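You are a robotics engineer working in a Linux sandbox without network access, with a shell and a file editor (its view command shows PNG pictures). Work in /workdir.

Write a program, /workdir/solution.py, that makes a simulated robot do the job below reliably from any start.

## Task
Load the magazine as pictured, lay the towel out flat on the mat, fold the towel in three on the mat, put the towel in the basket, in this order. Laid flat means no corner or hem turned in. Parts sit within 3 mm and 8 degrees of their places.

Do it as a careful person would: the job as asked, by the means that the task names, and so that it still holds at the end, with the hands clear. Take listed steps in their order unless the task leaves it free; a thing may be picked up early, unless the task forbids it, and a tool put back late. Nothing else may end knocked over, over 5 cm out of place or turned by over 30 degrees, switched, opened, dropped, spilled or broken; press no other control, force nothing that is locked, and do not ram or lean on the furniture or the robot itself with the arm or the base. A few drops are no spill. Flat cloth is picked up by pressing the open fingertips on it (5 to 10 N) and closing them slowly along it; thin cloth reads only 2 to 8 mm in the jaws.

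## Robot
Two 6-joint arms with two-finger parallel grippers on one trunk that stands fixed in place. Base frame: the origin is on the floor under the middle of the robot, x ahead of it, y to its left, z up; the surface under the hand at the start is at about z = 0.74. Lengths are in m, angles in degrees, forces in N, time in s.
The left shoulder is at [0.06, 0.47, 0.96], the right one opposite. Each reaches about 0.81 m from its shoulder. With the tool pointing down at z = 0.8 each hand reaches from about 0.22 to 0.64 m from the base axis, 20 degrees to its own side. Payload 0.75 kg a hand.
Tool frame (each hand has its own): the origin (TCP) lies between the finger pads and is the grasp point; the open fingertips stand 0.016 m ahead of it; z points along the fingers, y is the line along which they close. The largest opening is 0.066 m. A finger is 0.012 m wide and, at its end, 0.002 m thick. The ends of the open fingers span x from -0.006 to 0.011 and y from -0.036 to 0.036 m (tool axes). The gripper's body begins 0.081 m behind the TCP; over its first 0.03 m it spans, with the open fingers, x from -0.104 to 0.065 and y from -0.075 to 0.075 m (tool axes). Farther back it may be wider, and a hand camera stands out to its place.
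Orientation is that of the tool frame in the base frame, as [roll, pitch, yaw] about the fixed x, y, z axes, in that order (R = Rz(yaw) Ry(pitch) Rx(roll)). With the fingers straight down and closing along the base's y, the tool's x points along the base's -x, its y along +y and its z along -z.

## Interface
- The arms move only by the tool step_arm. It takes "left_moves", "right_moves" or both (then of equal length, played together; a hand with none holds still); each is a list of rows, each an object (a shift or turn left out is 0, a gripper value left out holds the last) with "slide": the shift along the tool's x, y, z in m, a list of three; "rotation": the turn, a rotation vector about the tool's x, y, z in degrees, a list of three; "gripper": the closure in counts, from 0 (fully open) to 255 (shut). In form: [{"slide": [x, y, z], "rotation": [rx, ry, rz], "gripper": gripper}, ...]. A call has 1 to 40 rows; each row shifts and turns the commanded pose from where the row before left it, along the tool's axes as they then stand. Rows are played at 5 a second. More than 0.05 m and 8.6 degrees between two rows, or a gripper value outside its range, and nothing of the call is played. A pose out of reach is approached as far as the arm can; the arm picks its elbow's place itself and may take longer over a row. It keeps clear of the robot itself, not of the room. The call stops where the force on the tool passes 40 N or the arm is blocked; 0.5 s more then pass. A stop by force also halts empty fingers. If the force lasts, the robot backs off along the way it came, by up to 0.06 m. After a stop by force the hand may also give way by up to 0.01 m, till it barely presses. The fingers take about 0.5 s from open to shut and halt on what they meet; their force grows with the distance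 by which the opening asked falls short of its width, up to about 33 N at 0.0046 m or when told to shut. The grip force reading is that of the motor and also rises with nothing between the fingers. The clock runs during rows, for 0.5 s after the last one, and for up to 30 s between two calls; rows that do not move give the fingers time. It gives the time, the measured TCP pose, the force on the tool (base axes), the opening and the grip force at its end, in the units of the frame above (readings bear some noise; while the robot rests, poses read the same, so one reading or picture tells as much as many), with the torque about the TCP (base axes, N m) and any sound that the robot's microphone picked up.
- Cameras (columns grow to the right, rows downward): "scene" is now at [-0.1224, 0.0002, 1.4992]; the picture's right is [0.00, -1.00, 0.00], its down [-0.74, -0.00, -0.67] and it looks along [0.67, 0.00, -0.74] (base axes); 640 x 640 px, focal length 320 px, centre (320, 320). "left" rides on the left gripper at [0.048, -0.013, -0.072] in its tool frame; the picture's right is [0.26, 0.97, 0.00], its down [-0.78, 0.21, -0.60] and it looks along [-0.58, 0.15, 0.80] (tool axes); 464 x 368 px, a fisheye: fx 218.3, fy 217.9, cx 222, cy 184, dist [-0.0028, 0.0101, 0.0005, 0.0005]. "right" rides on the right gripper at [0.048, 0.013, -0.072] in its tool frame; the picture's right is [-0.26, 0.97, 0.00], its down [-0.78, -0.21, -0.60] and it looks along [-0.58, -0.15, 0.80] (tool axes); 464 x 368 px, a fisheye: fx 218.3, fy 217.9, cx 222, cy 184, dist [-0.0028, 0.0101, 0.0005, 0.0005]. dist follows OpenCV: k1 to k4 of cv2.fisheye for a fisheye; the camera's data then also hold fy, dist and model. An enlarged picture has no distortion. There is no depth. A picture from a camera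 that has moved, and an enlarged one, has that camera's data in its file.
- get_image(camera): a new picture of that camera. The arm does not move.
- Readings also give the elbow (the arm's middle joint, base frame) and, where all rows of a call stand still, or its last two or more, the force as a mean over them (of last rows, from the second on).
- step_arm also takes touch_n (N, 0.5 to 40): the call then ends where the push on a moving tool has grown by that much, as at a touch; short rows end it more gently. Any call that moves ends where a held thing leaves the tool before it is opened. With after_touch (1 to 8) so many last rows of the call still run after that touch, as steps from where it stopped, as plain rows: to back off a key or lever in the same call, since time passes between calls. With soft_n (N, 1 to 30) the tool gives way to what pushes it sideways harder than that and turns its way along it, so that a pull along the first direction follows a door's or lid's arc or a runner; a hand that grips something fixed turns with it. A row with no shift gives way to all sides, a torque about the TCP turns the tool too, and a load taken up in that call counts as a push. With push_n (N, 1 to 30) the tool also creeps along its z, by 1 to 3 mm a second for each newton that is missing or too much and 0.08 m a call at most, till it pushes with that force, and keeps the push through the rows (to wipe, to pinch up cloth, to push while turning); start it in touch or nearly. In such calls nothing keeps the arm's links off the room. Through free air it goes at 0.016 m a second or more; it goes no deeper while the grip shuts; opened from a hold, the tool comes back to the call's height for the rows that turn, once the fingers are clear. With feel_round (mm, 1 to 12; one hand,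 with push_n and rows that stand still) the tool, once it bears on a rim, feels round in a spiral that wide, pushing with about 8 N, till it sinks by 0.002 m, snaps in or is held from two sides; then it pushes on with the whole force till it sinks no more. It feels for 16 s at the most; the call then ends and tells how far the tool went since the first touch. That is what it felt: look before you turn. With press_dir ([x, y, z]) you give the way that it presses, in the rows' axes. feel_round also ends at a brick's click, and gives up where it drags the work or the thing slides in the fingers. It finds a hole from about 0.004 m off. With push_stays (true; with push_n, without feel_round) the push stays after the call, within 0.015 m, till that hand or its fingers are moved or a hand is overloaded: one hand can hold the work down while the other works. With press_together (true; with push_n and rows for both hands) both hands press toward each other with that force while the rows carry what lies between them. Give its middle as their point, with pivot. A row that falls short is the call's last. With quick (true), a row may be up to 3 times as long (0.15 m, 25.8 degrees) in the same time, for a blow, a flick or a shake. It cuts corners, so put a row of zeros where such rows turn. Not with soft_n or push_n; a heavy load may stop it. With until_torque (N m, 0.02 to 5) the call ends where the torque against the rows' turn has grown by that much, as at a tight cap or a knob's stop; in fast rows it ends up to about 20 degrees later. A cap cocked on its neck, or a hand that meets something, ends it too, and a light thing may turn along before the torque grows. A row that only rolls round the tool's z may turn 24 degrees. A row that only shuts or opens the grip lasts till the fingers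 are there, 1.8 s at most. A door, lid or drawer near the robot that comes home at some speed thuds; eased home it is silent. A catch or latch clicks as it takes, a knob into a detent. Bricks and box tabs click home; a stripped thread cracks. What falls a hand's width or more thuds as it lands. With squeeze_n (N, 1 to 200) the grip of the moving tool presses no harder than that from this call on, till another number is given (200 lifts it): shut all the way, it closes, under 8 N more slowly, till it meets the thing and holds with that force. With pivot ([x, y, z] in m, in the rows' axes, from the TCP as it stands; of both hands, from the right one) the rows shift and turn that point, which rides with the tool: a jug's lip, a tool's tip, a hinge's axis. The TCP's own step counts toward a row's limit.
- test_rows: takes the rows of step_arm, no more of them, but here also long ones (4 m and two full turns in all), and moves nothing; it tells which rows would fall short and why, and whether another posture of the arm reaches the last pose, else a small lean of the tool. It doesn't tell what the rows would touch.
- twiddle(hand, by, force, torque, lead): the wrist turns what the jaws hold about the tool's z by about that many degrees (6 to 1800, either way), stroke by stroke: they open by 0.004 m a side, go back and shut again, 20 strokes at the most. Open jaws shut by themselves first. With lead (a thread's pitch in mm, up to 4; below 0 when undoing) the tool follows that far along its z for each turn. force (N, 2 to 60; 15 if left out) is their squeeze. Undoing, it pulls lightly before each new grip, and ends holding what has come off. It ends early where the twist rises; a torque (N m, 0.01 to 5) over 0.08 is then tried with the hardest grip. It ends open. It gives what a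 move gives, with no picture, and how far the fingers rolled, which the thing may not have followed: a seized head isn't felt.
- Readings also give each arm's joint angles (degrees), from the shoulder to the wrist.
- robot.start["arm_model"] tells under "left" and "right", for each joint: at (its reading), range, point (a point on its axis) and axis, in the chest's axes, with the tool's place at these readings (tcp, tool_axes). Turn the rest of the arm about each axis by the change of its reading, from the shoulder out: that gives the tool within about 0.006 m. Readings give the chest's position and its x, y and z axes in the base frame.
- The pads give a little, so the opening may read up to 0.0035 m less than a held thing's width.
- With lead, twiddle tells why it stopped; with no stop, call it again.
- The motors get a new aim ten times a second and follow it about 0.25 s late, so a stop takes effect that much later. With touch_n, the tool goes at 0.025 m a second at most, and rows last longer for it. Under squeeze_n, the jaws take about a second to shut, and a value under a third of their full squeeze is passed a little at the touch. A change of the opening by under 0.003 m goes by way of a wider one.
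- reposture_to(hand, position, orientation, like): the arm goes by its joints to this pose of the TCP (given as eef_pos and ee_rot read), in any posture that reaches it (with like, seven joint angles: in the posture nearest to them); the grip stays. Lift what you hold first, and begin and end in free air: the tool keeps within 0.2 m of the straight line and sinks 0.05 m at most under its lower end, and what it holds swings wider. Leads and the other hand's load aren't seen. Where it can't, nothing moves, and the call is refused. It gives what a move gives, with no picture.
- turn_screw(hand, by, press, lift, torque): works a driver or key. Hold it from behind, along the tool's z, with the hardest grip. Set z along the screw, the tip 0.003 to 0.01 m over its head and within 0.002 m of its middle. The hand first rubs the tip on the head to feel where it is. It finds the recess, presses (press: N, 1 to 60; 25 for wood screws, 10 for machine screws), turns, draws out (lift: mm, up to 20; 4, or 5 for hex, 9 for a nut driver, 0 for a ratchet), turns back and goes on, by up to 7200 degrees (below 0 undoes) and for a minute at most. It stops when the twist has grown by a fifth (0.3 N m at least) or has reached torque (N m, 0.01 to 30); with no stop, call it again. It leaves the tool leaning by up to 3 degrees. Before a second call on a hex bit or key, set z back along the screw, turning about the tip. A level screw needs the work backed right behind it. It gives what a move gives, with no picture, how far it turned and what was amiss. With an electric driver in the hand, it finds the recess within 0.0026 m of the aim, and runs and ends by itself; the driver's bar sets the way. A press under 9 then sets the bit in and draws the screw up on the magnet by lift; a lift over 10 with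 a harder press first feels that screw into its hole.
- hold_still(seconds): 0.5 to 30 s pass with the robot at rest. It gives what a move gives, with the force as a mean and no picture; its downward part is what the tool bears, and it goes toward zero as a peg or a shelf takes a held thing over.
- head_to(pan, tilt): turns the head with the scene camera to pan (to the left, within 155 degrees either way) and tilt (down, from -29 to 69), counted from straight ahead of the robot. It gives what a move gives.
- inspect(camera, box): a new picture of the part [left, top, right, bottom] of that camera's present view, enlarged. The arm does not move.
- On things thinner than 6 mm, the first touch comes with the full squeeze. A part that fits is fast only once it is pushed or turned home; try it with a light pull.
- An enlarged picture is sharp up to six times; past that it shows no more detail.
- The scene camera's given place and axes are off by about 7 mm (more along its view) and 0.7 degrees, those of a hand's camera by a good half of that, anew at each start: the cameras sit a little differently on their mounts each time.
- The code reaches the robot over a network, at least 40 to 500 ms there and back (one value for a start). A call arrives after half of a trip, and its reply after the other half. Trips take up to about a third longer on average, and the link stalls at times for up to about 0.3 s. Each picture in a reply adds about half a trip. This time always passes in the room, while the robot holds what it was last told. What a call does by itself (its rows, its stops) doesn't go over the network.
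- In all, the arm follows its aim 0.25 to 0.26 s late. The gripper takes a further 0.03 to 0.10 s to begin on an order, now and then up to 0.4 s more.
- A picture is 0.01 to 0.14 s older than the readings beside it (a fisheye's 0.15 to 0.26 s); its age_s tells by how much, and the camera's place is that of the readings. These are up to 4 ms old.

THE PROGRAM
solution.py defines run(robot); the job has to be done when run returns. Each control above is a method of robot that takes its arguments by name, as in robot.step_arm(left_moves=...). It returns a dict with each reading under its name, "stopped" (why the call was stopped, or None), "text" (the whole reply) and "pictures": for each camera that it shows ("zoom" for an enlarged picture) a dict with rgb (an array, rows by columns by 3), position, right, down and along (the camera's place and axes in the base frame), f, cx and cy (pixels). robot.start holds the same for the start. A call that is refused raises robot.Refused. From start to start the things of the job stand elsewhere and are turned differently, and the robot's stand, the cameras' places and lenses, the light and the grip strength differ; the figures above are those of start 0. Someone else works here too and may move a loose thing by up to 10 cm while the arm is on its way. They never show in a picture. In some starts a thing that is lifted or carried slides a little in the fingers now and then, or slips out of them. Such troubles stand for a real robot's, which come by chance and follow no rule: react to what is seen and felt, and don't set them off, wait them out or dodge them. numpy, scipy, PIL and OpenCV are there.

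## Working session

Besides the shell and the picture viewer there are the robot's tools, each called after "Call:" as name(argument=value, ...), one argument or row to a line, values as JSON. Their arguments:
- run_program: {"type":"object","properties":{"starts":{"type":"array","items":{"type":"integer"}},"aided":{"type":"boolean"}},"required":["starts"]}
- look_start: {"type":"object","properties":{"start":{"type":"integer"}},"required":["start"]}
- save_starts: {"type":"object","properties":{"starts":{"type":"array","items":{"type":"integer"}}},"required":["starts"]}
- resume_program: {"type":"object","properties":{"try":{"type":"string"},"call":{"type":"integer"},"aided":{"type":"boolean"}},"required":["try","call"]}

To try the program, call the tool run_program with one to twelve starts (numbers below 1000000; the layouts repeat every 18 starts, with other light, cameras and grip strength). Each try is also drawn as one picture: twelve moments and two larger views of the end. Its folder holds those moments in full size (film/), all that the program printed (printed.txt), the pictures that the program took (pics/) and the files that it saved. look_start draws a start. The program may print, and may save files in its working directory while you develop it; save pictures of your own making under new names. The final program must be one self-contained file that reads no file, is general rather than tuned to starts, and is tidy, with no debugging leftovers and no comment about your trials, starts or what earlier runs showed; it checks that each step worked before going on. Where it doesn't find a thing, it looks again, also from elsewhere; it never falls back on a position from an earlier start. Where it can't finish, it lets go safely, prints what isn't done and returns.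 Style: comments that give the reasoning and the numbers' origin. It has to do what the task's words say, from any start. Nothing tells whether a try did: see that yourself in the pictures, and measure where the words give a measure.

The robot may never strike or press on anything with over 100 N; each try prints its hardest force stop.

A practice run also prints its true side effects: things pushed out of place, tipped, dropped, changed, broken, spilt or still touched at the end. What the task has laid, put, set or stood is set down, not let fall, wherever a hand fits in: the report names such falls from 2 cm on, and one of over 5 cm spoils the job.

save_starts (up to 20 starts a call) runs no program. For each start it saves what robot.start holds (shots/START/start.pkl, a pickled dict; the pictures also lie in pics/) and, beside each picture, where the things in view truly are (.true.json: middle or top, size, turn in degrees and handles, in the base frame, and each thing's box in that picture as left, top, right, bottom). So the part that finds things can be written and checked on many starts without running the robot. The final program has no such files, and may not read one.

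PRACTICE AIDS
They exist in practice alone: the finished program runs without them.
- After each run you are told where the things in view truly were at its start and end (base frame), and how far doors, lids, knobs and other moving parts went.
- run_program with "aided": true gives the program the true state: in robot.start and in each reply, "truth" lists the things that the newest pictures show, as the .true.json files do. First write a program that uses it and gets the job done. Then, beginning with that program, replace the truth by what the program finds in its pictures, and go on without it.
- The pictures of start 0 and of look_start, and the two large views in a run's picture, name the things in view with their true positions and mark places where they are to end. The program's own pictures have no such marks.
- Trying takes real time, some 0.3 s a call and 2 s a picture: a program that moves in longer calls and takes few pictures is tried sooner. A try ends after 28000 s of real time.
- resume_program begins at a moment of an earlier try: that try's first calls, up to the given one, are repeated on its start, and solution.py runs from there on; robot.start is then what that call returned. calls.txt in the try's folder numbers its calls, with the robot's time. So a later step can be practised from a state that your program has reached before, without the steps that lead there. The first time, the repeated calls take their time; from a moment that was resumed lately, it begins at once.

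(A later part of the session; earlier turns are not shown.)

```bash
cd /workdir && cat src/d_room.py && cat dev/e20.py dev/e21.py dev/pk.py dev/st.py dev/hooks.py dev/tr_tow.py
```

```text
# ----------------------------------------------------------------------------
# The things that stand on the table, and keeping the hands clear of them
# ----------------------------------------------------------------------------

# The magazine's measures, triangulated from the head's and a hand's pictures.
CUP_COUNT = 10
CUP_RING = 0.047                # from the pin to a cup's middle
CUP_OUTER, CUP_INNER = 0.0121, 0.0090
CUP_FLOOR_Z, CUP_RIM_Z = TABLE_Z + 0.023, TABLE_Z + 0.034
POST_Z, PIN_Z = TABLE_Z + 0.049, TABLE_Z + 0.074
PLATE_SIDE, PLATE_Z = 0.137, TABLE_Z + 0.010
# The instruction card leans back, and the basket is a shallow tray (measured likewise).
CARD_WIDTH, CARD_HEIGHT, CARD_LEAN = 0.42, 0.27, np.radians(25)
BASKET_SIZE, BASKET_RIM_Z = (0.35, 0.16), TABLE_Z + 0.04
# The robot's own trunk: front and top as test_rows reports them, with 1 cm to spare.
TRUNK_X, TRUNK_Z = 0.17, 0.872


def box_points(xs, ys, zs, step=0.014):
    axes = [np.linspace(a, b, int(np.ceil((b - a) / step)) + 1) for a, b in (xs, ys, zs)]
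    points = np.stack(np.meshgrid(*axes), -1).reshape(-1, 3)
    return points[np.any((points == points.min(0)) | (points == points.max(0)), axis=1)]


# The hand's body in the tool's axes, from the finger ends, as its side views show it:
# the jaws' rail, the camera, the housing opposite it, and the wrist.
HAND_BODY = np.vstack([box_points((-0.028, 0.024), (-0.077, 0.077), (-0.122, -0.088)),
                       box_points((0.035, 0.061), (-0.022, 0.022), (-0.110, -0.087)),
                       box_points((-0.118, -0.060), (-0.025, 0.025), (-0.155, -0.109)),
                       box_points((-0.042, 0.030), (-0.030, 0.030), (-0.240, -0.120), 0.03)])


def finger_points(opening):
    """Points on both wedge-shaped fingers, in the tool's axes from the finger ends."""
    return np.array([[x, sign * (opening / 2 + y), -d] for d in np.arange(0, 0.09, 0.005) for sign in (-1, 1)
                     for x in np.linspace(-0.006 - 0.37 * min(d, 0.07), 0.006 + 0.2 * min(d, 0.07), 4)
                     for y in (0.11 * d, 0.002 + 0.42 * min(d, 0.06))])


def edge_search(view, image, points, normals, reach, signed):
    """Look across a model's outline, up to `reach` pixels, for the strongest edge.

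    `normals` point out of the outline. A signed edge must get lighter that way.
    Returns the edge pixels, the normals in the picture and the edges' contrast.
    """
    pixels = view.project(points)
    tangent = unit(view.project(points + 1e-4 * np.cross(normals, points - view.p)) - pixels)
    across = tangent[:, ::-1] * [-1, 1]
    across *= np.sign(np.sum(across * (view.project(points + 1e-4 * normals) - pixels), 1))[:, None]
    steps = np.arange(-reach - 1, reach + 1.01, 0.5)
    profile = sample(image, pixels[:, None] + steps[:, None] * across[:, None])
    slope = profile[:, 4:] - profile[:, :-4]
    slope = slope if signed else norm(slope)
    weight = np.maximum(slope - 0.7 * slope.max(1, keepdims=True), 0) ** 2
    offset = weight @ steps[2:-2] / (weight.sum(1) + 1e-9)
    return pixels + offset[:, None] * across, across, slope.max(1) * view.inside(pixels, reach + 2)


def fit_outline(view, image, outline, start, spread, reaches, contrast, signed=True):
    """Adjust a model's parameters till its outline lies on the picture's edges.

    `outline(x)` gives points and outward normals, `spread` how far each parameter is trusted,
    `reaches` the shrinking search widths in m. Returns x and the share of the outline found.
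    """
    x, spread = np.array(start, float), np.array(spread, float)
    scale = view.f[0] / norm(outline(x)[0].mean(0) - view.p)        # pixels per m
    for reach in reaches:
        reach = max(reach * scale, 2.0)
        edges, across, strength = edge_search(view, image, *outline(x), reach, signed)
        seen = strength > contrast

        def misses(x):
            return np.sum((view.project(outline(x)[0]) - edges) * across, 1)[seen]

        x = x + spread * least_squares(
            lambda step: np.r_[robust(misses(x + spread * step) / (0.25 * reach)), (x - start) / spread + step],
            np.zeros(len(x)), method="lm").x
    return x, np.sum(np.abs(misses(x)) < max(0.0004 * scale, 0.8)) / len(seen)


def place_outline(view, points, normals, reach, signed):
    """The level shift, up to `reach`, that lays an outline on the picture's edges, and the share
    of it found. A signed outline has the darker red inside; any other, some change of colour."""
    image = np.log(blur(view.rgb[..., 0] if signed else view.rgb, 1.2) + 20)
    steps = np.arange(-reach, reach + 1e-6, 0.0005)
    shifts = np.array([[a, b, 0] for a in steps for b in steps])
    inner, outer = (sample(image, view.project(points + shifts[:, None] + step * normals)) for step in (-0.0006, 0.0006))
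    contrast = np.minimum(outer - inner if signed else norm(outer - inner), 0.4).mean(1)
    x, share = fit_outline(view, image, lambda x: (points + [*x, 0], normals), shifts[contrast.argmax(), :2],
                           [0.005, 0.005], (0.001, 0.001), 0.1 if signed else 0.04, signed)
    return np.array([*x, 0]), share


def blueness(rgb):
    r, g, b = np.moveaxis(blur(rgb, 0.8), -1, 0)
    return (b - r) / (b + r + 20)


class Magazine:
    """The magazine's place. Cups are numbered counter-clockwise."""

    def __init__(self, x, y, yaw):
        self.centre, self.yaw = np.array([x, y, CUP_FLOOR_Z]), yaw
        self.cups = self.centre + CUP_RING * np.array([direction(yaw + 36 * k + 18) for k in range(CUP_COUNT)])


def cup_edges(view, magazine):
    """The dark cups' edges against the light disc: the cup of each edge point, the point's
    offset from that cup's floor, and its normal towards the light side."""
    round_ = np.array([direction(a) for a in range(0, 360, 15)])
    cups, offsets, normals = [], [], []
    for k, cup in enumerate(magazine.cups):
        facing = round_ @ unit(at_height(view.p - cup, 0))
        # Against the disc one sees the rim's far side and the foot's near side; inside a cup
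        # the floor is bounded by the rim's near side and the foot's far side.
        for radius, z, outward, near in ((CUP_OUTER, CUP_RIM_Z - 0.001, 1, -1), (CUP_OUTER, CUP_FLOOR_Z + 0.001, 1, 1),
                                         (CUP_INNER - 0.0004, CUP_RIM_Z - 0.001, -1, 1), (CUP_INNER, CUP_FLOOR_Z - 0.001, -1, -1)):
            part = round_[facing * near > 0.6]
            offsets.append(radius * part + (z - CUP_FLOOR_Z) * UP)
            normals.append(outward * part)
            cups += [k] * len(part)
    return np.array(cups), np.vstack(offsets), np.vstack(normals)


def fit_magazine(view, guess, reaches=(0.003, 0.002, 0.001, 0.001)):
    """The magazine that lays the cups' edges on the picture's, and the share of edges found."""
    cups, offsets, normals = cup_edges(view, guess)
    x, share = fit_outline(view, blur(view.rgb[..., 0], 0.8), lambda x: (Magazine(*x).cups[cups] + offsets, normals),
                           [*guess.centre[:2], guess.yaw], [0.01, 0.01, 10], reaches, 10)
    return Magazine(*x), share


def find_magazine(rig):
    """The light disc ringed with dark cups on a blue plate, on the left arm's side."""
    plan = Plan([0.55, 0.3], 0.4, 0.003)
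    top = plan.draw(rig.scene, CUP_FLOOR_Z)
    light, blue = np.log(blur(top[..., 0], 0.8) + 10), blueness(top)
    offsets = np.dstack(np.meshgrid(*[np.arange(-25, 26) * plan.cell] * 2))
    radius, sector = norm(offsets), np.degrees(np.arctan2(offsets[..., 1], offsets[..., 0])) // 45 % 8

    def mean(image, where):
        return cv2.filter2D(image, -1, (where / where.sum()).astype(np.float32))

    ring = (radius > 0.038) & (radius < 0.062)
    lightest = np.max([mean(light, ring & (sector == k)) for k in range(8)], axis=0)
    score = np.minimum(mean(light, radius < 0.03) - lightest, 4 * mean(blue, radius > 0.038) + 0.2)
    steps = np.arange(-0.016, 0.0161, 0.002)
    shifts = np.array([[a, b, 0] for a in steps for b in steps])
    for _ in range(3):
        cell = cv2.minMaxLoc(score)[3]
        centre = plan.points(cell, CUP_FLOOR_Z)
        view = rig.look_over(centre, 0.09)
        # Try places and turns around the find, and refine the one with the most contrast at its edges.
        red, best = blur(view.rgb[..., 0], 2), (-np.inf,)
        for yaw in range(-18, 18, 3):
            guess = Magazine(*centre[:2], yaw)
            cups, offsets, normals = cup_edges(view, guess)
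            edges = guess.cups[cups] + offsets + shifts[:, None]
            contrast = (sample(red, view.project(edges + 0.0015 * normals))
                        - sample(red, view.project(edges - 0.0015 * normals))).mean(1)
            best = max(best, (contrast.max(), *(centre + shifts[contrast.argmax()])[:2], yaw))
        magazine, share = fit_magazine(view, Magazine(*best[1:]))
        if share > 0.28:
            rims = np.array([direction(a) * 0.0105 + (CUP_RIM_Z - CUP_FLOOR_Z) * UP for a in range(0, 360, 30)])
            tint = sample(blueness(view.rgb), view.project(magazine.cups[:, None] + rims)).mean(1)
            magazine.blue = tint > np.median(tint)
            return magazine
        cv2.circle(score, cell, 25, -9, -1)
    raise Trouble("the magazine was not found")


def best_placing(image, plan, pattern, yaws):
    """Where, and at which turn, a pattern of weights over (along, across) fits a plan best."""
    reach = int(0.24 / plan.cell)
    offsets = np.dstack(np.meshgrid(*[np.arange(-reach, reach + 1) * plan.cell] * 2))
    best = (-np.inf,)
    for yaw in yaws:
        weights = pattern(offsets @ direction(yaw)[:2], offsets @ direction(yaw + 90)[:2]).astype(np.float32)
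        _, value, _, cell = cv2.minMaxLoc(cv2.filter2D(image, -1, weights / np.abs(weights).sum()))
        best = max(best, (value, yaw, cell))
    return best[0], plan.points(best[2], TABLE_Z), best[1]


def find_card(view, mat):
    """The card's foot: a long straight step from the table to white paper, beyond the mat's middle."""
    plan = Plan([mat.centre[0] + 0.25, mat.centre[1] + 0.15], 0.45, 0.003)
    light = np.log(blur(plan.draw(view, TABLE_Z).min(2), 0.7) + 10)
    light[plan.grid(0)[..., 0] < mat.centre[0] + 0.08] = np.median(light)
    _, centre, yaw = best_placing(light, plan, lambda u, v: np.sign(u) * (np.abs(u) < 0.009) * (np.abs(v) < CARD_WIDTH / 2),
                                  np.arange(-30, 30.1, 1.5))
    return Rectangle(centre, yaw, [0, CARD_WIDTH])


def find_basket(view):
    """The blue tray on the right arm's side, as the rectangle of its rim, or None."""
    plan = Plan([0.6, -0.42], 0.42, 0.004)
    blue = blueness(view.rgb)
    length, width = BASKET_SIZE

    def tray(u, v):
        outside = np.maximum(np.abs(u) - length / 2, np.abs(v) - width / 2)
        return 1.0 * (outside < 0) - 1.5 * (outside > 0.015) * (outside < 0.05)

    value, centre, yaw = best_placing(plan.draw(view, BASKET_RIM_Z - 0.02, blue), plan, tray, range(-180, 0, 4))
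    if value < 0.04:
        return None
    rough = Rectangle(centre, yaw, BASKET_SIZE)
    everywhere = np.dstack(np.meshgrid(*map(np.arange, view.rgb.shape[1::-1])))
    near = rough.outside(view.on_plane(everywhere, BASKET_RIM_Z - 0.02)) < 0.035
    inside, around = np.median(blue[near]), np.percentile(blue[near], 10)
    mask = cv2.morphologyEx((near & (blue > (inside + around) / 2)).astype(np.uint8), cv2.MORPH_CLOSE, disc(3))
    seen = outlines(mask)[0]
    # The box and the blue patch must reach equally far in every direction of the picture.
    ways = np.array([direction(a)[:2] for a in range(0, 360, 5)]).T

    def misses(x):
        corners = Rectangle([x[0], x[1], TABLE_Z], x[2], BASKET_SIZE).corners()
        box = view.project(np.vstack([corners, corners + (BASKET_RIM_Z - TABLE_Z) * UP]))
        return robust(((box @ ways).max(0) - (seen @ ways).max(0)) / 2)

    x = least_squares(misses, [*centre[:2], yaw], x_scale=[0.01, 0.01, 2]).x
    return Rectangle([x[0], x[1], TABLE_Z], x[2], BASKET_SIZE)


class Room:
    """What stands on the table."""

    def __init__(self, rig, mat):
        self.mat = mat
        self.card = find_card(rig.scene, mat)
        self.magazine = find_magazine(rig)
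        self.basket = find_basket(rig.scene)
        self.posts = []             # loose round things as (middle, radius, height of the top, its edge's rounding)

    def gap(self, points, skip=None):
        """The least distance of any of the points from a thing, below 0 inside one.
        A loose thing that stands at `skip` is left out."""
        z, centre = points[:, 2], self.magazine.centre
        behind, along = self.card.local(points).T
        gaps = [np.max([(z - TABLE_Z) * np.sin(CARD_LEAN) - behind * np.cos(CARD_LEAN),
                        np.abs(along) - CARD_WIDTH / 2, z - TABLE_Z - CARD_HEIGHT], axis=0),
                np.maximum(Rectangle(centre, self.magazine.yaw, [PLATE_SIDE] * 2).outside(points), z - PLATE_Z),
                np.maximum(points[:, 0] - TRUNK_X, z - TRUNK_Z)]
        if self.basket is not None:
            gaps.append(np.maximum(np.abs(self.basket.outside(points) + 0.003) - 0.003, z - BASKET_RIM_Z))
        posts = [post for post in self.posts if skip is None or norm((post[0] - skip)[:2]) > 0.01]
        posts += [(centre, 0.062, CUP_FLOOR_Z, 0), (centre, 0.011, POST_Z, 0), (centre, 0.005, PIN_Z, 0.002)]
        for middle, radius, top, rounding in posts:
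            beyond = np.array([norm((points - middle)[:, :2]) - radius, z - top]) + rounding
            gaps.append(norm(np.maximum(beyond, 0), 0) + np.minimum(beyond.max(0), 0) - rounding)
        return np.min(gaps)

    def clearance(self, p, R, opening, skip=None):
        """How far a hand at this pose stays from everything. The body, whose place is
        known less well than the fingers', counts as 4 mm larger."""
        body = p + HAND_BODY @ R.T
        return min(self.gap(p + finger_points(opening) @ R.T, skip),
                   self.gap(body) - 0.004, body[:, 2].min() - MAT_Z - 0.004)

    def passable(self, arm, joints, poses, opening, skip=None, margin=0.002):
        """Whether an arm can go from these joints along straight lines through the poses."""
        try:
            for p, R in poses:
                p0, R0 = arm.pose_of(joints)
                spin = turn_vector(R0.T @ R)
                count = int(max(norm(p - p0) / 0.03, norm(spin) / 0.25)) + 1
                for share in np.arange(1, count + 1) / count:
                    pose = p0 + share * (p - p0), R0 @ turn(share * spin)
                    joints, before = arm.solve(*pose, joints), joints
                    if np.abs(joints - before).max() > 1 or self.clearance(*pose, opening, skip) < margin:
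                        return False
        except OutOfReach:
            return False
        return True


def travel(rig, room, arm, p, R, opening, lowest=TABLE_Z + 0.085):
    """Take an empty hand up, across and down to a pose, as low as the things in its way allow."""
    p0, R0 = arm.aim()
    if norm(p - p0) < 0.03 and norm(turn_vector(R0.T @ R)) < 0.1:
        return rig.go(arm, p, R, speed=0.1, opening=opening)
    for z in lowest + np.array([0, 0.05, 0.11, 0.18]):
        # Away from the table the fingers stand as the arm reaches best.
        up, over = at_height(p0, max(z, p0[2])), at_height(p, max(z, p[2]))
        ends = [(up, arm.leaned_out(up, R0)), (over, arm.leaned_out(over, R))]
        if any(end[1] is None for end in ends):
            continue
        # The joints turn evenly between the two, so the wrist never winds up.
        start, end = arm.solve(*ends[0], arm.goal), arm.solve(*ends[1])
        if all(room.clearance(*arm.pose_of(start + share * (end - start)), MAX_OPENING) > 0.005
               for share in np.linspace(0, 1, 15)):
            if up[2] > p0[2] + 0.001:
                rig.move({arm: ends[:1]}, speed=0.15)
            rig.move({arm: ends[1:]}, speed=0.25, swing=True, opening=opening)
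            return rig.go(arm, p, R, speed=0.12, rest=1) if over[2] > p[2] + 0.001 else None
    raise Trouble("the %s hand has no free way" % arm.name)


def withdraw(rig, room, arm):
    """Take an empty hand out of the head's view."""
    p, R = parked(arm)
    if norm(arm.aim()[0] - p) > 0.01:
        travel(rig, room, arm, p, R, MAX_OPENING)
def smooth(H,cl):
    box=cl.box(); loc=box.local(cl.outline)
    for u in (-box.size[0]/2+0.016,0,box.size[0]/2-0.035):
        v=loc[np.abs(loc[:,0]-u)<0.004,1]; lo,hi=v.min(),v.max(); log('station',u,mm(hi-lo))
        if TOWEL_SIDE-(hi-lo)>0.006:
            H.tug({arm:(box.point([u,e-arm.side*0.012]),box.point([u,arm.side*(TOWEL_SIDE/2-0.012+0.003)])) for arm,e in ((H.left,hi),(H.right,lo))})
    cl=H.see(); box=cl.box()
    for u,v in ((1,-1),(-1,1),(1,1),(-1,-1)):
        way=np.array([u,v])*box.size/2; gap=norm(cl.outline[:,:2]-box.point(way)[:2]).min(); log('gap',u,v,mm(gap))
        if gap>0.012: H.brush(H.left if v>0 else H.right,box.point(0.6*way),box.point(1.05*way),box.point(-0.6*way))
def fold(H,box):
    rig=H.rig; ahead=box.axes[0]; L=box.size[0]; grips={}; beside=None
    for arm in rig.arms:
        p=box.point([L/6,arm.side*(box.size[1]/2-0.018)])
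        R=H.stance(arm,[p,p-PINCH/2*ahead],box.yaw-90*arm.side,0,PINCH,12,beside); beside=H.pressing(p,R,0)
        grips[arm]=Grip(p,R,PINCH,-ahead); H.hover(arm,p,R,PINCH)
    if not H.pinch(grips): return print('fold pinch')
    peek(rig,*rig.arms)
    def at(u,h,tilt): return {arm:H.reaching(arm,at_height(box.point([u,arm.side*(box.size[1]/2-0.018)]),MAT_Z+h),turn(np.radians(-tilt)*box.axes[1])@grips[arm].R) for arm in rig.arms}
    def through(st,**o): H.move({a:[s[a] for s in st] for a in rig.arms},**o)
    r=L/3-PINCH/2
    through([at(-L/6+r*np.cos(np.radians(a)),0.005+r*np.sin(np.radians(a)),a/6) for a in (45,70,90)],speed=0.08); peek(rig,*rig.arms)
    through([at(-L/6+r*np.cos(np.radians(a)),0.005+r*np.sin(np.radians(a)),a/6) for a in (115,140,160)],speed=0.08); peek(rig,*rig.arms)
    through([at(-L/6-r,0.015,30)],speed=0.05); peek(rig,*rig.arms); log('call',rig.robot.n)
    H.let_go(*rig.arms)
def main(robot):
    rig,mat,room,H=setup(robot); L,Rr=rig.arms
    cl=H.see(); smooth(H,cl); cl=H.see(); log('call',rig.robot.n)
    fold(H,cl.box()); cl=H.see(); log('call',rig.robot.n)
    b=cl.box(); p=b.point([0,-b.size[1]/2+0.038]); R=H.stance(Rr,[p],b.yaw,0,0.056,24)
    H.hover(Rr,p,R,0.056); H.pinch({Rr:Grip(p,R,0.056,b.axes[1])},9); peek(rig,Rr)
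    p=Rr.aim()[0]; H.move({Rr:[(p+0.03*Y+0.08*UP,R)]},speed=0.08); peek(rig,Rr)
    H.move({Rr:[(p+0.12*Y+0.2*UP,R),(p+0.2*Y+0.05*X+0.3*UP,R)]},speed=0.1,rest=3); rig.look_at([Rr.pose()[0]+[0,0.15,0.05],Rr.pose()[0]-[0,0.15,0.32]]); peek(rig,Rr,head=False)
MODE=0
def main(robot):
    rig,mat,room,H=setup(robot); L,Rr=rig.arms
    cl=H.see(); b=cl.box(); ahead,across=b.axes; W=0.064
    edge=b.point([-0.005,-b.size[1]/2]); inward=across; yaw=b.yaw; lean=24
    I=edge+(W-0.006)*inward
    def pose(w,force):
        w=max(w,0.018); t=min(np.arcsin(0.010/w),0.5)
        R=turn(t*np.cross(inward,UP))@pointing(yaw,lean)
        return H.pressing(Rr,I,pointing(yaw,lean),force)[0]+0.007*UP-w/2*(np.cos(t)*inward+np.sin(t)*UP),R
    p,R=pose(W,0); H.hover(Rr,p,R,MAX_OPENING); peek(rig,Rr,head=False)
    H.move({Rr:[(p+0.015*UP,R)]},speed=0.08,opening=W)
    H.move({Rr:[pose(W,6)]},speed=0.03,rest=1); show(rig,Rr); peek(rig,Rr,head=False)
    H.move({Rr:[pose(W*k/5,6) for k in (4,3)]},opening=W*0.6,rows=2); show(rig,Rr); peek(rig,Rr,head=False)
    H.move({Rr:[pose(W*k/5,6) for k in (2,1,0)]},opening=0,rows=2,rest=2); show(rig,Rr); peek(rig,Rr,head=False); R=Rr.aim()[1]
    p=Rr.aim()[0]; H.move({Rr:[(p+0.02*Y+0.08*UP,R)]},speed=0.08); show(rig,Rr); peek(rig,Rr,head=False); rig.look_over(b.centre,0.2)
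    R=pointing(yaw,lean); K=room.basket; along=K.axes[0]; R1=rot_z(np.radians(K.yaw+90-b.yaw))@R; side=0 if MODE==0 else 0.02
    def at(u,h): return H.reaching(Rr,at_height(K.point([u,side]),MAT_Z+h),R1)
    H.move({Rr:[H.reaching(Rr,p+0.06*Y+0.03*X+0.22*UP,R),H.reaching(Rr,at_height(p+0.06*Y+0.08*X,MAT_Z+0.33),R)]},speed=0.12)
    H.move({Rr:[at(-0.125,0.33)]},speed=0.12,rest=4); rig.look_at([Rr.pose()[0]+[0,0.15,0.05],Rr.pose()[0]-[0,0.15,0.36]]); peek(rig,Rr,head=False)
    H.move({Rr:[at(-0.125,0.26),at(-0.06,0.20),at(0.0,0.14)]},speed=0.1); rig.look_at([Rr.pose()[0]+[0,0.2,0.1],Rr.pose()[0]-[0,0.15,0.2]]); tt()
    H.move({Rr:[at(0.06,0.08),at(0.115,0.03)]},speed=0.1); rig.look_over(K.centre,0.2); peek(rig,Rr,head=False); log('call',rig.robot.n)
    H.move({Rr:[at(0.105,0.012)]},speed=0.05); H.move({Rr:[Rr.aim()]},opening=0.045,rest=2); peek(rig,Rr,head=False); H.rise([Rr]); H.see()
def peek(rig,*arms,head=True):
    for a in arms:
        p=a.pose()[0]; rig.close_up(a,p,0.05)
    if head: rig.look_over(at_height((rig.left.pose()[0]+rig.right.pose()[0])/2,0.745),0.17)
    tt()
X=np.array([1.,0,0]); Y=np.array([0,1.,0])
def setup(robot):
    rig,mat=resume(robot,0); room=Room.__new__(Room); room.mat=mat; room.posts=[]
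    room.card=Rectangle(mat.centre+[0.22,0.15,0],0,[0,0.42]); room.magazine=Magazine(mat.centre[0]+0.07,mat.centre[1]+0.288,0); room.basket=find_basket(rig.scene)
    return rig,mat,room,Hands(rig,room)
STATE=b'eJzNVmlQE2cYDhBQaItAPfFAqyhFQa2MxwB+GaB+lFDaYABFYozJwkYhCSFRQNBIhQiTVsZsnXpUnEYK1gsoigf6SSpVB+oBtNgKKV4VqpZ6VKtV7JdsEoIGmf7r9yPZeZ/3fPZ9dlfF/NzXjWE6uZSfhkkSAhGlGS5RpsmyAvlCqZwITFOmKsQCuVyQRWne5MsJoVSSoZArhQpKS2mcTZ6UZpBERLtoKTYjnwp3WE6pqVjKj+3AdsqnSGeNs0iRJSOMIY7Jc6nCjTTqpHEIoWJiYqJe4GP6YTMU1PLC8JEeKk3wicXrkdrg47v5cjxg6OewD5NZgMIwySQHGauQrtYabKcCivQsDI9sDy8+3fWiG5wVOB1I3JgKRk3ifTdrH4mKozxLZxenopycJt09jM8I4xz89mMugh6e3t46EtTk1cdU5nDBfWFsx0OMG+sUUBqnNIGCslMv31RtpJG3npIOYPyfLNqCHKeqh/98/pYpGoIdstDxGMBpmAJ5WgZlYjiVSLaX0YXOOEPdPmlLVTeFYodtTxLvSEfe/3TLb0bkgcXaOkOkoQJMjI/yb+SuBLrmsV+GPdGifvgw95fypDXnwdYwUPX+yAXa6HjwLCipp21QcD8sWnrojqq9MObRMtS8bJOXJ4ePQjgblk69lYViPmmLblq8BPkNYe8rz5IC9QRpFy9bYsqmxrsgF6eQr5vNK31RnPRuAeriTW0Wsn2Qoxf/YFCpEOiTxMFX5n8FisaEPRxWUY6O+T4LVa3XDTCby8qvoTuVj6rD/U8WFIeCoIhyjrt78gCz7T3hUfk4gUD+SUcH3z8nRmWdBzsF1bmovaEsWQ/WgaSiDb/vl0vQ0PIAtzmbM82zKZW998545Yi3gkf5QdYHMl2rW2g6ZE2BB4ZmX42EDPOBrFilflOS3yMbS0Kj31/YhqMEJm8CUyaQpBDGVMZsp4gOs6f5gjBZEy3xHFWv1ZrVcmGysqy1klk2GfrJyzJb+arX+eIuZVKxRGHpEhw4wrmdP+4IBAY8Ax4EonKtonbF2qeEfbhPhwPBdWYeweWAjrdGp6+CoMnV0cC4VEPDFyvur6nqqYeg8bOidIN4PwTNb3QYmjaep+GWGlVQWv1PEOj3aLG9GcOffvRrsCjRDH8j0v895xCGz3g0vLt0JwTnKgp3TYnl4iGZgkxxhmXGV9iF6E/bLjubE/PVWgMEN2ZO7sps6ek7xKvRfWd8fTS6Mf709tLrXOyHKpckzN8LUfW0kJ13UGU/0cB79rXbY8IDaDj3t20t00JKIMrTOS+cPEIPQfeLwMjOsnF4RpeMVLGIME1ZSB9C46QQyiianV3FRs4xOzeM5K6A4PiQKcen30kgNK4KqTSVL8gkrAxZ+IAgLvoLvssjCoI1g7c5Kn0X0G1YrVY/cz/0jNklJ1edrZ5ntUJk7VJpeZBgoZGxtMrK6KVgTZuI1SbbbaMpboJ5XyqNW8W5A1lx0Y34/ICjtLOMhyC5/299kbyXlYV6lUXfE8I+3HetBoD1E+edun33KUSttCQguFQV4B7PHEXDl1xXHtWsxbemYXb2kOIttVhrORsOtX0PaPhH5nopg2yDqC4iZe7YXATBhboTpZ47OszKekw8L/rlGIaX7hyN9wCXS/xD6FPkisdL7ldUwFZUqPPJlXcu3lyGFxvLfcSia/9JVANEg+tdV41Sx/Jpn+5dcnI1REciLr69x3+GJdo0Po520EkCK09DsBBjce8JaFhlfhgh1fIPm+7teWazrqTURk1kOs0G5jm8h4fZyGx5/uDwAgjKz1zLY9WoCDLjZf0gXi6KXNewGSt36PXa5sQCuiJ/QsDqmZvqe/VjKU3DZl97DSmV9t+Z7n2/vEgvu99du2Whbq26DrBtq+n0+aJRU4H/AsqR3aA='

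# ---- development hooks (not part of the final program) ----
import pickle, time, base64, zlib
np.set_printoptions(precision=4,suppress=True,linewidth=170)
_N=[0]; LAGS=[]
def log(*a):
    with open('log.txt','a') as f: print(*a,file=f)
def mm(x): return (np.asarray(x)*1e3).round(1)
def trace(cls,name,fmt=lambda s,a,r:r):
    f=getattr(cls,name)
    def g(s,*a,**k):
        r=f(s,*a,**k); log('[%.0f #%d v%d]'%(_RIG[0].reply['time_s'],_RIG[0].robot.n,_N[0]),name,fmt(s,a,r)); return r
    setattr(cls,name,g)
_RIG=[None]
def _wrap():
    c0=Rig._correct
    def corr(self,view,arm):
        v=c0(self,view,arm); _N[0]+=1
        d={k:x for k,x in v.__dict__.items()}; d['rgb']=cv2.imencode('.png',v.rgb[...,::-1])[1]
        d['cam']=arm.name if arm else 'scene'; d['poses']={a.name:a.pose() for a in self.arms}; d['open']={a.name:a.opening for a in self.arms}
        import traceback; d['who']=[f.name for f in traceback.extract_stack()[-7:-1]]
        d['t']=self.reply['time_s']; d['truth']=getattr(self,'truth',None); v.n=_N[0]
        pickle.dump(d,open('v%03d.pkl'%_N[0],'wb')); return v
    Rig._correct=corr
    t0=Rig.take
    def take(self,r):
        if 'truth' in r: self.truth=r['truth']
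        odd={k:x for k,x in r.items() if not k.startswith(('left_','right_','chest','head','time','left joints','right joints','text','truth','pictures')) and x}
        odd={k:x for k,x in odd.items() if not k.startswith(('stopped ','stops so')) and 'stops so far' not in k}
        if odd: log('  [%.0f]'%r['time_s'],str(odd)[:260])
        return t0(self,r)
    Rig.take=take
_wrap()
def dump_state(rig,mat):
    pickle.dump(dict(head=rig.head_fix,mat=(mat.centre,mat.yaw),arms={a.name:(a.offsets,a.shift,a.mount) for a in rig.arms}),open('state.pkl','wb'))
def show(rig,arm,tag=''):
    p,R=arm.pose(); q,Q=arm.aim()
    log('  [%.0f]'%rig.reply['time_s'],tag,arm.name,p.round(4),'err',((p-q)*1e3).round(1),np.degrees(turn_vector(R@Q.T)).round(1),'F',arm.force,'w',arm.opening)
def truth(rig,name):
    return [t for t in rig.truth if t['name']==name]
def run(robot):
    t0=time.time()
    try: main(robot)
    except Exception as e:
        import traceback; log(traceback.format_exc()); print('EXC',repr(e),[f.name for f in traceback.extract_tb(e.__traceback__)][2:])
    finally:
        pickle.dump(LAGS,open('lags.pkl','wb')); print('wall',round(time.time()-t0))
def towel_truth(rig):
    t=truth(rig,'towel'); return (np.array(t[0]['own_corners'])+rig.tshift,t[0]['lies_open']) if t else (None,None)
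def begin(robot):
    rig=Rig(robot); mat=calibrate(rig); dump_state(rig,mat)
    if 'truth' in robot.start: rig.tshift=mat.centre-[x for x in robot.start['truth'] if x['name']=='mat'][0]['top']
    return rig,mat
_c0=Rig.look; _e0=Rig.enlarge
class _Spy:
    def __init__(s,robot,rig): s.r=robot; s.rig=rig; s.n=0
    def __getattr__(s,k):
        f=getattr(s.r,k)
        if not callable(f) or k=='Refused': return f
        def g(**kw):
            r=f(**kw); s.n+=1
            if isinstance(r,dict) and 'truth' in r: s.rig.truth=r['truth']
            return r
        return g
_i0=Rig.__init__
def _init(self,robot): _i0(self,robot); _RIG[0]=self; self.robot=_Spy(robot,self)
Rig.__init__=_init
def resume(robot,run):
    """state of an earlier run is embedded by build.sh as STATE"""
    st,model,tm=pickle.loads(zlib.decompress(base64.b64decode(STATE)))
    class R0:
        Refused=robot.Refused
        def __getattr__(s,k): return getattr(robot,k)
    r=R0(); r.start=dict(robot.hold_still(seconds=0.5)); r.start['arm_model']=model
    r.start['pictures']={n:robot.get_image(camera=n)['pictures'][n] for n in ('left','right')}
    rig=Rig(r); rig.head_fix=st['head']; mat=Rectangle(st['mat'][0],st['mat'][1],[0.36,0.36]); rig.tshift=mat.centre-tm
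    for a in rig.arms:
        a.offsets,a.shift,a.mount=st['arms'][a.name]; a.goal=a.joints+a.offsets; rig.anchor(a)
    dump_state(rig,mat); rig.look()
    return rig,mat
def cs(c): return '(%d,%d) %d° %d/%d'%(*c.point[:2]*1e3,c.angle,*np.array(c.lengths)*1e3)
def _pn(s,a,r):
    return '; '.join('%s at %s close %d lean %d open %d -> %.1f'%(arm.name,mm(g.p[:2]),heading(g.outward),np.degrees(np.arccos(-g.R[2,2])),g.opening*1e3,arm.opening*1e3) for arm,g in a[0].items())
trace(Hands,'pinch',_pn)
def _see(s,a,r):
    tt(); b=r.box(); return 'area %.2f box %s %s %.0f'%(r.area/TOWEL_SIDE**2,mm(b.centre[:2]),mm(b.size),b.yaw),[cs(c)+' u%.2f'%r.unevenness(c.point,0.04) for c in r.corners]
trace(Hands,'see',_see)
def _wp(s,a,r):
    tt(); return a[0].name,mm(a[2][:2]),r
trace(Hands,'brush',_wp)
trace(Hands,'tug',lambda s,a,r:(tt(),[[mm(p[:2]) for p in x] for x in a[0].values()],r)[1:])
def tt(tag=''):
    rig=_RIG[0]; c,o=towel_truth(rig) if hasattr(rig,'truth') else (None,None)
    if c is not None: log('[%.0f #%d v%d]'%(rig.reply['time_s'],rig.robot.n,_N[0]),tag,'truth',((c-[0,0,0.744])*1000).round().astype(int).tolist(),o)
```

```bash
cd /workdir && cat dev/f_old.py dev/e17.py dev/e19.py
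```

```text
# ----------------------------------------------------------------------------
# Seeing the towel
# ----------------------------------------------------------------------------

TOWEL_SIDE = 0.30               # measured on the mat, laid flat
CLOTH_Z = MAT_Z + 0.002


def redness(rgb):
    r, g, b = np.moveaxis(blur(rgb, 0.7), -1, 0)
    return (r - np.maximum(g, b)) / (r + 25)


class Corner:
    """A point of the towel's outline: its angle, and the two legs with their straight lengths."""

    def __init__(self, outline, index):
        self.point, self.legs, self.lengths = outline[index], [], []
        ahead = np.roll(outline, -index, 0)
        middles = []
        for side in (ahead[:330], ahead[::-1][:330]):
            # A line through the 25 mm next to the tip, extended as far as it stays within 2.5 mm.
            length = 29
            for _ in range(3):
                middle = side[4:length].mean(0)
                leg = np.linalg.svd(side[4:length] - middle, full_matrices=False)[2][0]
                leg *= np.sign(leg @ (side[length - 1] - side[0]))
                off = np.abs(np.cross(leg, side[4:] - middle)[:, 2]) > 0.0025
                straight = 4 + (off.argmax() if off.any() else len(off))
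                length = max(straight, 29)
            middles.append(middle)
            self.legs.append(leg)
            self.lengths.append(straight * 0.001)
        self.angle = np.degrees(np.arccos(np.clip(self.legs[0] @ self.legs[1], -1, 1)))
        self.inward = unit(self.legs[0] + self.legs[1])

    def led_by(self, way):
        """This corner, with the leg first that runs more nearly along `way`."""
        if self.legs[0] @ way < self.legs[1] @ way:
            self.legs, self.lengths = self.legs[::-1], self.lengths[::-1]
        return self

    def is_square(self, leg=0.03):
        return abs(self.angle - 90) < 14 and min(self.lengths) >= leg


class Cloth:
    """The towel's outline on the table, as one picture shows it: a point every millimetre."""

    def __init__(self, view, centre, half, cell=0.001):
        self.plan = plan = Plan(centre, half, cell)
        self.top = plan.draw(view, CLOTH_Z)
        red = cv2.morphologyEx((plan.draw(view, CLOTH_Z, redness(view.rgb)) > 0.2).astype(np.uint8), cv2.MORPH_OPEN, disc(1))
        found = outlines(red)
        self.area = cv2.contourArea(found[0]) * plan.cell ** 2 if found else 0
        if self.area < 0.0004:
            raise Trouble("the towel is not in sight")
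        self.mask = cv2.fillPoly(np.zeros_like(red), found[:1], 1)
        self.centre = plan.points(np.argwhere(self.mask).mean(0)[::-1], CLOTH_Z)
        points = plan.points(ndimage.gaussian_filter1d(found[0].astype(float), 1.2, axis=0, mode="wrap"), CLOTH_Z)
        way = np.r_[0, np.cumsum(norm(np.diff(points, axis=0)))]
        self.outline = np.array([np.interp(np.arange(0, way[-1], 0.001), way, c) for c in points.T]).T
        # Corners are the sharpest outward bends, judged over 12 mm to either side.
        before, after = (unit(np.roll(self.outline, k, 0) - self.outline) for k in (12, -12))
        bend = np.sum(before * after, 1) - 2 * (self.depth(self.outline + 0.006 * unit(before + after)) < 0)
        peaks = (bend > np.cos(np.radians(140))) & (bend == ndimage.maximum_filter1d(bend, 25, mode="wrap"))
        seen = view.inside(view.project(self.outline), 6) & (np.abs(self.outline - centre)[:, :2].max(1) < half - 0.005)
        self.corners = [Corner(self.outline, k) for k in np.flatnonzero(peaks & seen)]

    def depth(self, points):
        """How far points lie inside the outline; below 0 outside."""
        signed = ndimage.distance_transform_edt(self.mask) - ndimage.distance_transform_edt(1 - self.mask)
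        return sample((signed * self.plan.cell).astype(np.float32), self.plan.cells(points))

    def unevenness(self, point, radius):
        """The spread of brightness on the cloth round a point. Flat cloth is evenly lit."""
        inner = cv2.erode(self.mask, disc(4)) > 0
        near = inner & (norm(self.plan.grid(CLOTH_Z) - at_height(point, CLOTH_Z)) < radius)
        return np.log(blur(self.top[..., 0], 1.5)[near] + 10).std() if near.sum() > 20 else 1.0

    def farthest(self, measure):
        """The corner at the outline's greatest value of a measure."""
        index = int(np.argmax(measure(self.outline)))
        near = [corner for corner in self.corners if norm(corner.point - self.outline[index]) < 0.012]
        return near[0] if near else Corner(self.outline, index)


# ----------------------------------------------------------------------------
# Handling the towel
# ----------------------------------------------------------------------------

PINCH = 0.036                   # the opening that a pinch starts from
MARGIN = 0.007                  # from a finger end's middle to the hem: half its width and 1 mm


class Grip:
    """How a hand has pinched the cloth."""

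    def __init__(self, R, opening, inward):
        self.R, self.opening = R, opening
        # The closing direction, from the finger on the towel's side to the one at its edge.
        self.outward = unit(at_height(R[:, 1], 0)) * -np.sign(R[:, 1] @ inward)


class Hands:
    """Pinching, carrying and laying cloth."""

    def __init__(self, rig, room):
        self.rig, self.room, self.mat = rig, room, room.mat
        self.left, self.right = rig.arms
        self.grips = {}

    def other(self, arm):
        return self.right if arm is self.left else self.left

    def surface(self, p):
        return at_height(p, MAT_Z if self.mat.outside(p) < 0 else TABLE_Z)

    def see(self):
        """The towel as the head sees it: first found, then enlarged."""
        rough = Cloth(self.rig.look(), self.mat.centre * [1, 0, 1] + [0, -0.1, 0], 0.65, 0.003)
        low, high = rough.outline.min(0), rough.outline.max(0)
        centre, half = (low + high) / 2, (high - low).max() / 2 + 0.03
        return Cloth(self.rig.look_over(centre, half), centre, half + 0.02)

    def stance(self, arm, p, closing, slack=0, opening=PINCH):
        """Tool axes for level jaws that close along the heading `closing`, give or take `slack`
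        degrees, as upright as reach and room allow; None if there are none."""
        outward, options = heading(p - arm.shoulder), []
        for lean in range(0, 49, 4):
            for off in range(-slack, slack + 1, 15):
                for yaw in (closing + off + 90, closing + off - 90):
                    options.append((lean + 0.5 * abs(off) + 0.1 * abs(wrap(yaw - outward)), yaw, lean))
        for _, yaw, lean in sorted(options):
            R = pointing(yaw, lean)
            if (all(arm.reaches(p + step, R) for step in (0.015 * direction(outward), 0.05 * UP))
                    and abs(arm.solve(p, R)[4]) > np.radians(8) and self.room.clearance(p, R, opening) > 0.004):
                return R
        return None

    def holds(self, arm):
        """Thin cloth reads 2 to 8 mm in the jaws, and empty jaws 0."""
        return 0.0008 < arm.opening < 0.016

    def hover(self, arm, p, R):
        """Bring an empty hand over a place and look at the cloth there."""
        travel(self.rig, self.room, arm, p + 0.05 * UP, R, MAX_OPENING, TABLE_Z + 0.11)
        return Cloth(self.rig.close_up(arm, p, 0.085), p, 0.075)

    def pinch(self, arm, p, grip):
        """Pinch the cloth at p from above, and lift it 2 cm. The finger on the towel's side
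        stays where it is, so that the rest of the towel is not pulled."""
        rig, p = self.rig, self.surface(p) + (0.004 + 0.006 * norm(grip.R[:2, 2])) * UP
        shift = -grip.opening / 2 * grip.outward
        rig.go(arm, p + 0.012 * UP, grip.R, speed=0.08, opening=grip.opening)
        rig.go(arm, p, speed=0.03)
        rig.stroke(arm, 0.0, shift, 7)
        rig.go(arm, p + shift + 0.02 * UP, grip.R, speed=0.06, rest=1)
        if self.holds(arm):
            self.grips[arm] = grip
        return self.holds(arm)

    def take(self, arm, corner, closing=None, slack=90, along=0.0):
        """Pinch a corner, as the hand's own camera sees it, or its first leg `along` from it.
        Each new attempt takes more cloth."""
        closing = heading(corner.inward) if closing is None else closing

        def place(R, opening):
            if abs(corner.angle - 90) > 25 and not along:
                return corner.point + (MARGIN + opening / 2) * corner.inward
            across = unit(corner.legs[1] - (corner.legs[1] @ corner.legs[0]) * corner.legs[0])
            insets = [abs(leg @ R[:, 1]) * opening / 2 + MARGIN for leg in (corner.legs[0], across)]
            return corner.point + max(insets[0], along) * corner.legs[0] + insets[1] * (across if along else corner.legs[1])

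        for opening in (PINCH, PINCH + 0.01, PINCH + 0.02):
            R = self.stance(arm, self.surface(place(pointing(closing + 90), opening)), closing, slack, opening)
            if R is None:
                return False
            seen = self.hover(arm, place(R, opening), R).corners
            near = [c for c in seen if norm(c.point - corner.point) < 0.03 and c.inward @ corner.inward > 0.7]
            if near:
                corner = min(near, key=lambda c: norm(c.point - corner.point)).led_by(corner.legs[0])
            if self.pinch(arm, place(R, opening), Grip(R, opening, corner.inward)):
                return True
        return False

    def let_go(self, *arms, smooth=False):
        """Set the held cloth down, open the fingers and rise. With `smooth` the outer finger
        strokes the pleat flat, the way it gathered it."""
        rig = self.rig
        rig.move({arm: [(self.surface(arm.aim()[0]) + 0.006 * UP, arm.aim()[1])] for arm in arms}, speed=0.05)
        for arm in arms:
            grip = self.grips.pop(arm)
            if smooth:
                outward = unit(at_height(arm.aim()[1] @ grip.R.T @ grip.outward, 0))
                rig.stroke(arm, grip.opening + 0.006, (grip.opening / 2 + 0.003) * outward, 4)
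        if not smooth:
            rig.grip(arms, PINCH, rows=2, rest=1)
        above = {arm: [(arm.aim()[0] + 0.05 * UP, arm.leaned_out(arm.aim()[0] + 0.05 * UP, arm.aim()[1]))] for arm in arms}
        if rig.move(above, speed=0.08):
            rig.move(above, speed=0.08)

    def reaching(self, arm, p, R=None, lean=0):
        """A pose at p with axes R, leaned away from the shoulder as far as it takes to get there."""
        R = arm.leaned_out(p, pointing(heading(p - arm.shoulder), lean) if R is None else R, 96 - lean)
        if R is None:
            raise OutOfReach("the %s arm cannot hold the towel there" % arm.name)
        return p, R

    def trail(self, arm, twist=0):
        """Let the towel hang from one hand, then lay it along the front of the table while
        moving to that hand's side. The corner farthest from the grip ends up trailing."""
        rig, p = self.rig, arm.aim()[0]
        # The lane passes in front of the magazine and the basket, and in sight beyond the trunk.
        lane = max(self.mat.centre[0] - 0.12, 0.32 if arm is self.left else 0.36)
        end = 0.30 if arm is self.left else -0.34
        rig.move({arm: [self.reaching(arm, at_height(p, TABLE_Z + 0.15))]}, speed=0.15, swing=True)
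        span = min(0.48, abs(end - arm.shoulder[1] + arm.side * np.sqrt(0.77 ** 2 - (lane - arm.shoulder[0]) ** 2)))
        path = []
        for forward, height in slope(span, 0.38):
            q = np.array([lane, end - arm.side * forward, TABLE_Z + 0.02 + height])
            path.append(self.reaching(arm, q, pointing(heading(q - arm.shoulder), 140 * height) @ rot_z(np.radians(twist))))
        over = self.reaching(arm, np.array([lane + 0.03, (p[1] + path[0][0][1]) / 2, TABLE_Z + 0.44]), lean=55)
        rig.move({arm: [over, path[0]]}, speed=0.2, swing=True, rest=4)
        rig.move({arm: path[1:]}, speed=0.15)

    def spread(self, middle, width, drop, way, axes=None):
        """With the towel in both hands, `width` apart: let it hang, then lay it away from the robot
        (way 1) or towards it (-1), till the hands stand on either side of `middle`.
        `axes` are those that the hands are to keep."""
        rig, (ahead, across) = self.rig, self.mat.axes

        def poses(p, height):
            return {arm: self.reaching(arm, at_height(p + arm.side * width / 2 * across, MAT_Z + height), axes and axes[arm])
                    for arm in rig.arms}

        def through(stages, **options):
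            rig.move({arm: [stage[arm] for stage in stages] for arm in rig.arms}, **options)

        # The run-up ends where the hanging towel would meet the card or the trunk, or the arms end.
        room = 0.20 - self.mat.local(middle)[0] if way < 0 else middle[0] - 0.23
        for span in np.arange(min(room, drop + 0.07), 0.15, -0.01):
            try:
                stages = [poses(middle - way * back * ahead, 0.015 + height) for back, height in slope(span, drop)]
                break
            except OutOfReach:
                continue
        else:
            raise OutOfReach("the towel cannot be laid there")
        through([{arm: self.reaching(arm, at_height(arm.aim()[0], TABLE_Z + 0.12), axes and arm.aim()[1]) for arm in rig.arms}],
                speed=0.12, swing=axes is None)
        through([poses(middle - way * span / 2 * ahead, drop + 0.09)], speed=0.15, rest=3)
        rig.look_at([middle + [-way * span / 2, 0.25, drop + 0.15], middle + [-way * span / 2, -0.25, 0]])
        through(stages[:1], speed=0.15, rest=4)
        through(stages[1:], speed=0.12)


def slope(span, drop):
    """(distance to go, height) along a run that lays hanging cloth down. The hand must go
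    sideways faster than it sinks, or the cloth piles up under it; the last 3 cm pull it taut."""
    return [(0.03 + (span - 0.03) * share, drop * share) for share in (1, 0.75, 0.5, 0.25, 0)] + [(0, 0)]
def quality(cl,c): return abs(c.angle-90)/100+3*cl.unevenness(c.point,0.04)-3*min(min(c.lengths),0.05)
def side_corner(cl,A):
    good=[c for c in cl.corners if c.is_square(0.04) and cl.unevenness(c.point,0.04)<0.09 and 0.2<norm(c.point-A)<0.30 and max(l@unit(at_height(A-c.point,0)) for l in c.legs)>0.9]
    return min(good,key=lambda c:quality(cl,c),default=None)
def main(robot):
    rig,mat=begin(robot); rig.look(); room=Room(rig,mat); H=Hands(rig,room); L,Rr=rig.arms
    cl=H.see()
    for c in sorted(cl.corners,key=lambda c:quality(cl,c)):
        if H.take(Rr,c): break
    hold=Rr
    for twist in (0,-60,60):
        H.trail(hold,twist); cl=H.see(); A=hold.pose()[0]
        c=cl.farthest(lambda o:norm(o-A)); log('tip',cs(c),norm(c.point-A))
        B=side_corner(cl,A)
        if B or c.is_square(0.045): break
    free=H.other(hold); far=max(0.55,mat.centre[0]+0.07)
    if not (B and H.take(free,B.led_by(A-B.point),heading(B.legs[1]),90)):
        c.led_by(c.legs[int(np.argmax(c.lengths))])
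        if not H.take(free,c,heading(c.legs[0]),90,np.clip(c.lengths[0]-0.015,0.05,0.08)): return print('no Q')
        d=norm((L.pose()[0]-Rr.pose()[0])[:2]); log('AQ',d)
        H.spread(np.array([far-0.02,mat.centre[1]-0.0,0]),d+0.01,0.24,1); H.let_go(free); withdraw(rig,room,free)
        cl=H.see(); A=hold.pose()[0]; B=side_corner(cl,A) or cl.farthest(lambda o:-o[:,0]); log('B',cs(B),norm(B.point-A))
        if not H.take(free,B.led_by(A-B.point),heading(B.legs[1]),90): return print('no B')
    d=norm((L.pose()[0]-Rr.pose()[0])[:2]); log('AB',d)
    H.spread(np.array([far,mat.centre[1]+0.02,0]),0.25,0.28,1)
    H.let_go(L,Rr); withdraw(rig,room,L); withdraw(rig,room,Rr); cl=H.see(); log('call',rig.robot.n)
    C={a:cl.farthest(lambda o:-o[:,0]+a.side*o[:,1]) for a in rig.arms}
    hem=heading(C[L].point-C[Rr].point); log('hem',hem,[cs(c) for c in C.values()])
    for a in rig.arms:
        if not H.take(a,C[a],hem-90,30): return print('no near',a.name)
    d=norm((L.pose()[0]-Rr.pose()[0])[:2]); log('width',d)
    H.spread(mat.point([-0.15+0.043,0.0]),d,0.27,-1,{a:rot_z(np.radians(mat.yaw+90-hem))@H.grips[a].R for a in rig.arms}); H.see(); log('call',rig.robot.n)
    H.let_go(L,Rr,smooth=True); withdraw(rig,room,L); withdraw(rig,room,Rr); H.see(); log('call',rig.robot.n)
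def main(robot):
    rig,mat,room,H=setup(robot); L,Rr=rig.arms
    # rub
    p=np.array([0.583,-0.112,MAT_Z]); R=H.reaching(Rr,p+[0.04,0.02,0.05])[1]; log('lean',np.degrees(np.arccos(-R[2,2])))
    H.hover(Rr,p,R); rig.grip([Rr],0.0); 
    for dz in (6,3,0,-2,-4,-6):
        rig.go(Rr,p-0.02*X+0.02*Y+dz*1e-3*UP,R,speed=0.03,rest=3); show(rig,Rr,'dz %d'%dz)
    rig.go(Rr,p-0.015*X+0.015*Y+0.004*UP,R,speed=0.03,rest=1); peek(rig,Rr,head=False)
    rig.go(Rr,p+0.01*X-0.01*Y+0.004*UP,R,speed=0.03,rest=1); peek(rig,Rr,head=False)
    rig.go(Rr,p+0.04*X-0.04*Y+0.004*UP,R,speed=0.03,rest=1); peek(rig,Rr,head=False)
    rig.go(Rr,p+0.04*X-0.04*Y+0.05*UP,R,speed=0.1,rest=1,opening=0.066); peek(rig,Rr,head=False)
    withdraw(rig,room,Rr); cl=H.see()
    C={a:cl.farthest(lambda o:-o[:,0]+a.side*o[:,1]) for a in rig.arms}
    hem=heading(C[L].point-C[Rr].point); log('hem',hem,[cs(c) for c in C.values()])
    for a in rig.arms:
        if not H.take(a,C[a],hem,0): return print('no near',a.name)
    peek(rig,L,Rr)
    d=norm((L.pose()[0]-Rr.pose()[0])[:2]); log('width',d)
    mid=(L.pose()[0]+Rr.pose()[0])/2
    for w in d+np.arange(0,0.06,0.01):
        rig.move({a:[(at_height(mid+a.side*w/2*Y,0.80),a.aim()[1])] for a in rig.arms},speed=0.05,rest=2); got=norm(L.pose()[0]-Rr.pose()[0]); log('w',mm(w),mm(got),L.force,Rr.force,L.opening,Rr.opening)
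        if w-got>0.009: break
    peek(rig,L,Rr)
    H.spread(mat.point([-0.14,0.0]),got,0.29,-1,{a:rot_z(np.radians(mat.yaw+90-hem))@H.grips[a].R for a in rig.arms}); peek(rig,L,Rr); log('call',rig.robot.n)
    P={a:(a.aim()[0],rot_x(-a.side*0.3)@a.aim()[1]) for a in rig.arms}
    rig.move({a:[(at_height(P[a][0],0.765),P[a][1]),(at_height(P[a][0]-a.side*0.012*Y,0.744),P[a][1])] for a in rig.arms},speed=0.04,rest=1); peek(rig,L,Rr)
    for k in range(1,5):
        rig.move({a:[(at_height(P[a][0]-a.side*0.012*Y,0.742+0.0012*k),P[a][1])] for a in rig.arms},speed=0.04,opening=0.008*k)
    peek(rig,L,Rr)
    rig.move({a:[(at_height(P[a][0]+a.side*0.01*Y,0.747),P[a][1])] for a in rig.arms},speed=0.03,rest=1); [show(rig,a) for a in rig.arms]; peek(rig,L,Rr)
    rig.move({a:[(at_height(a.aim()[0],0.80),P[a][1])] for a in rig.arms},speed=0.08); peek(rig,L,Rr)
def rot_x(a): return turn([a,0,0])
```

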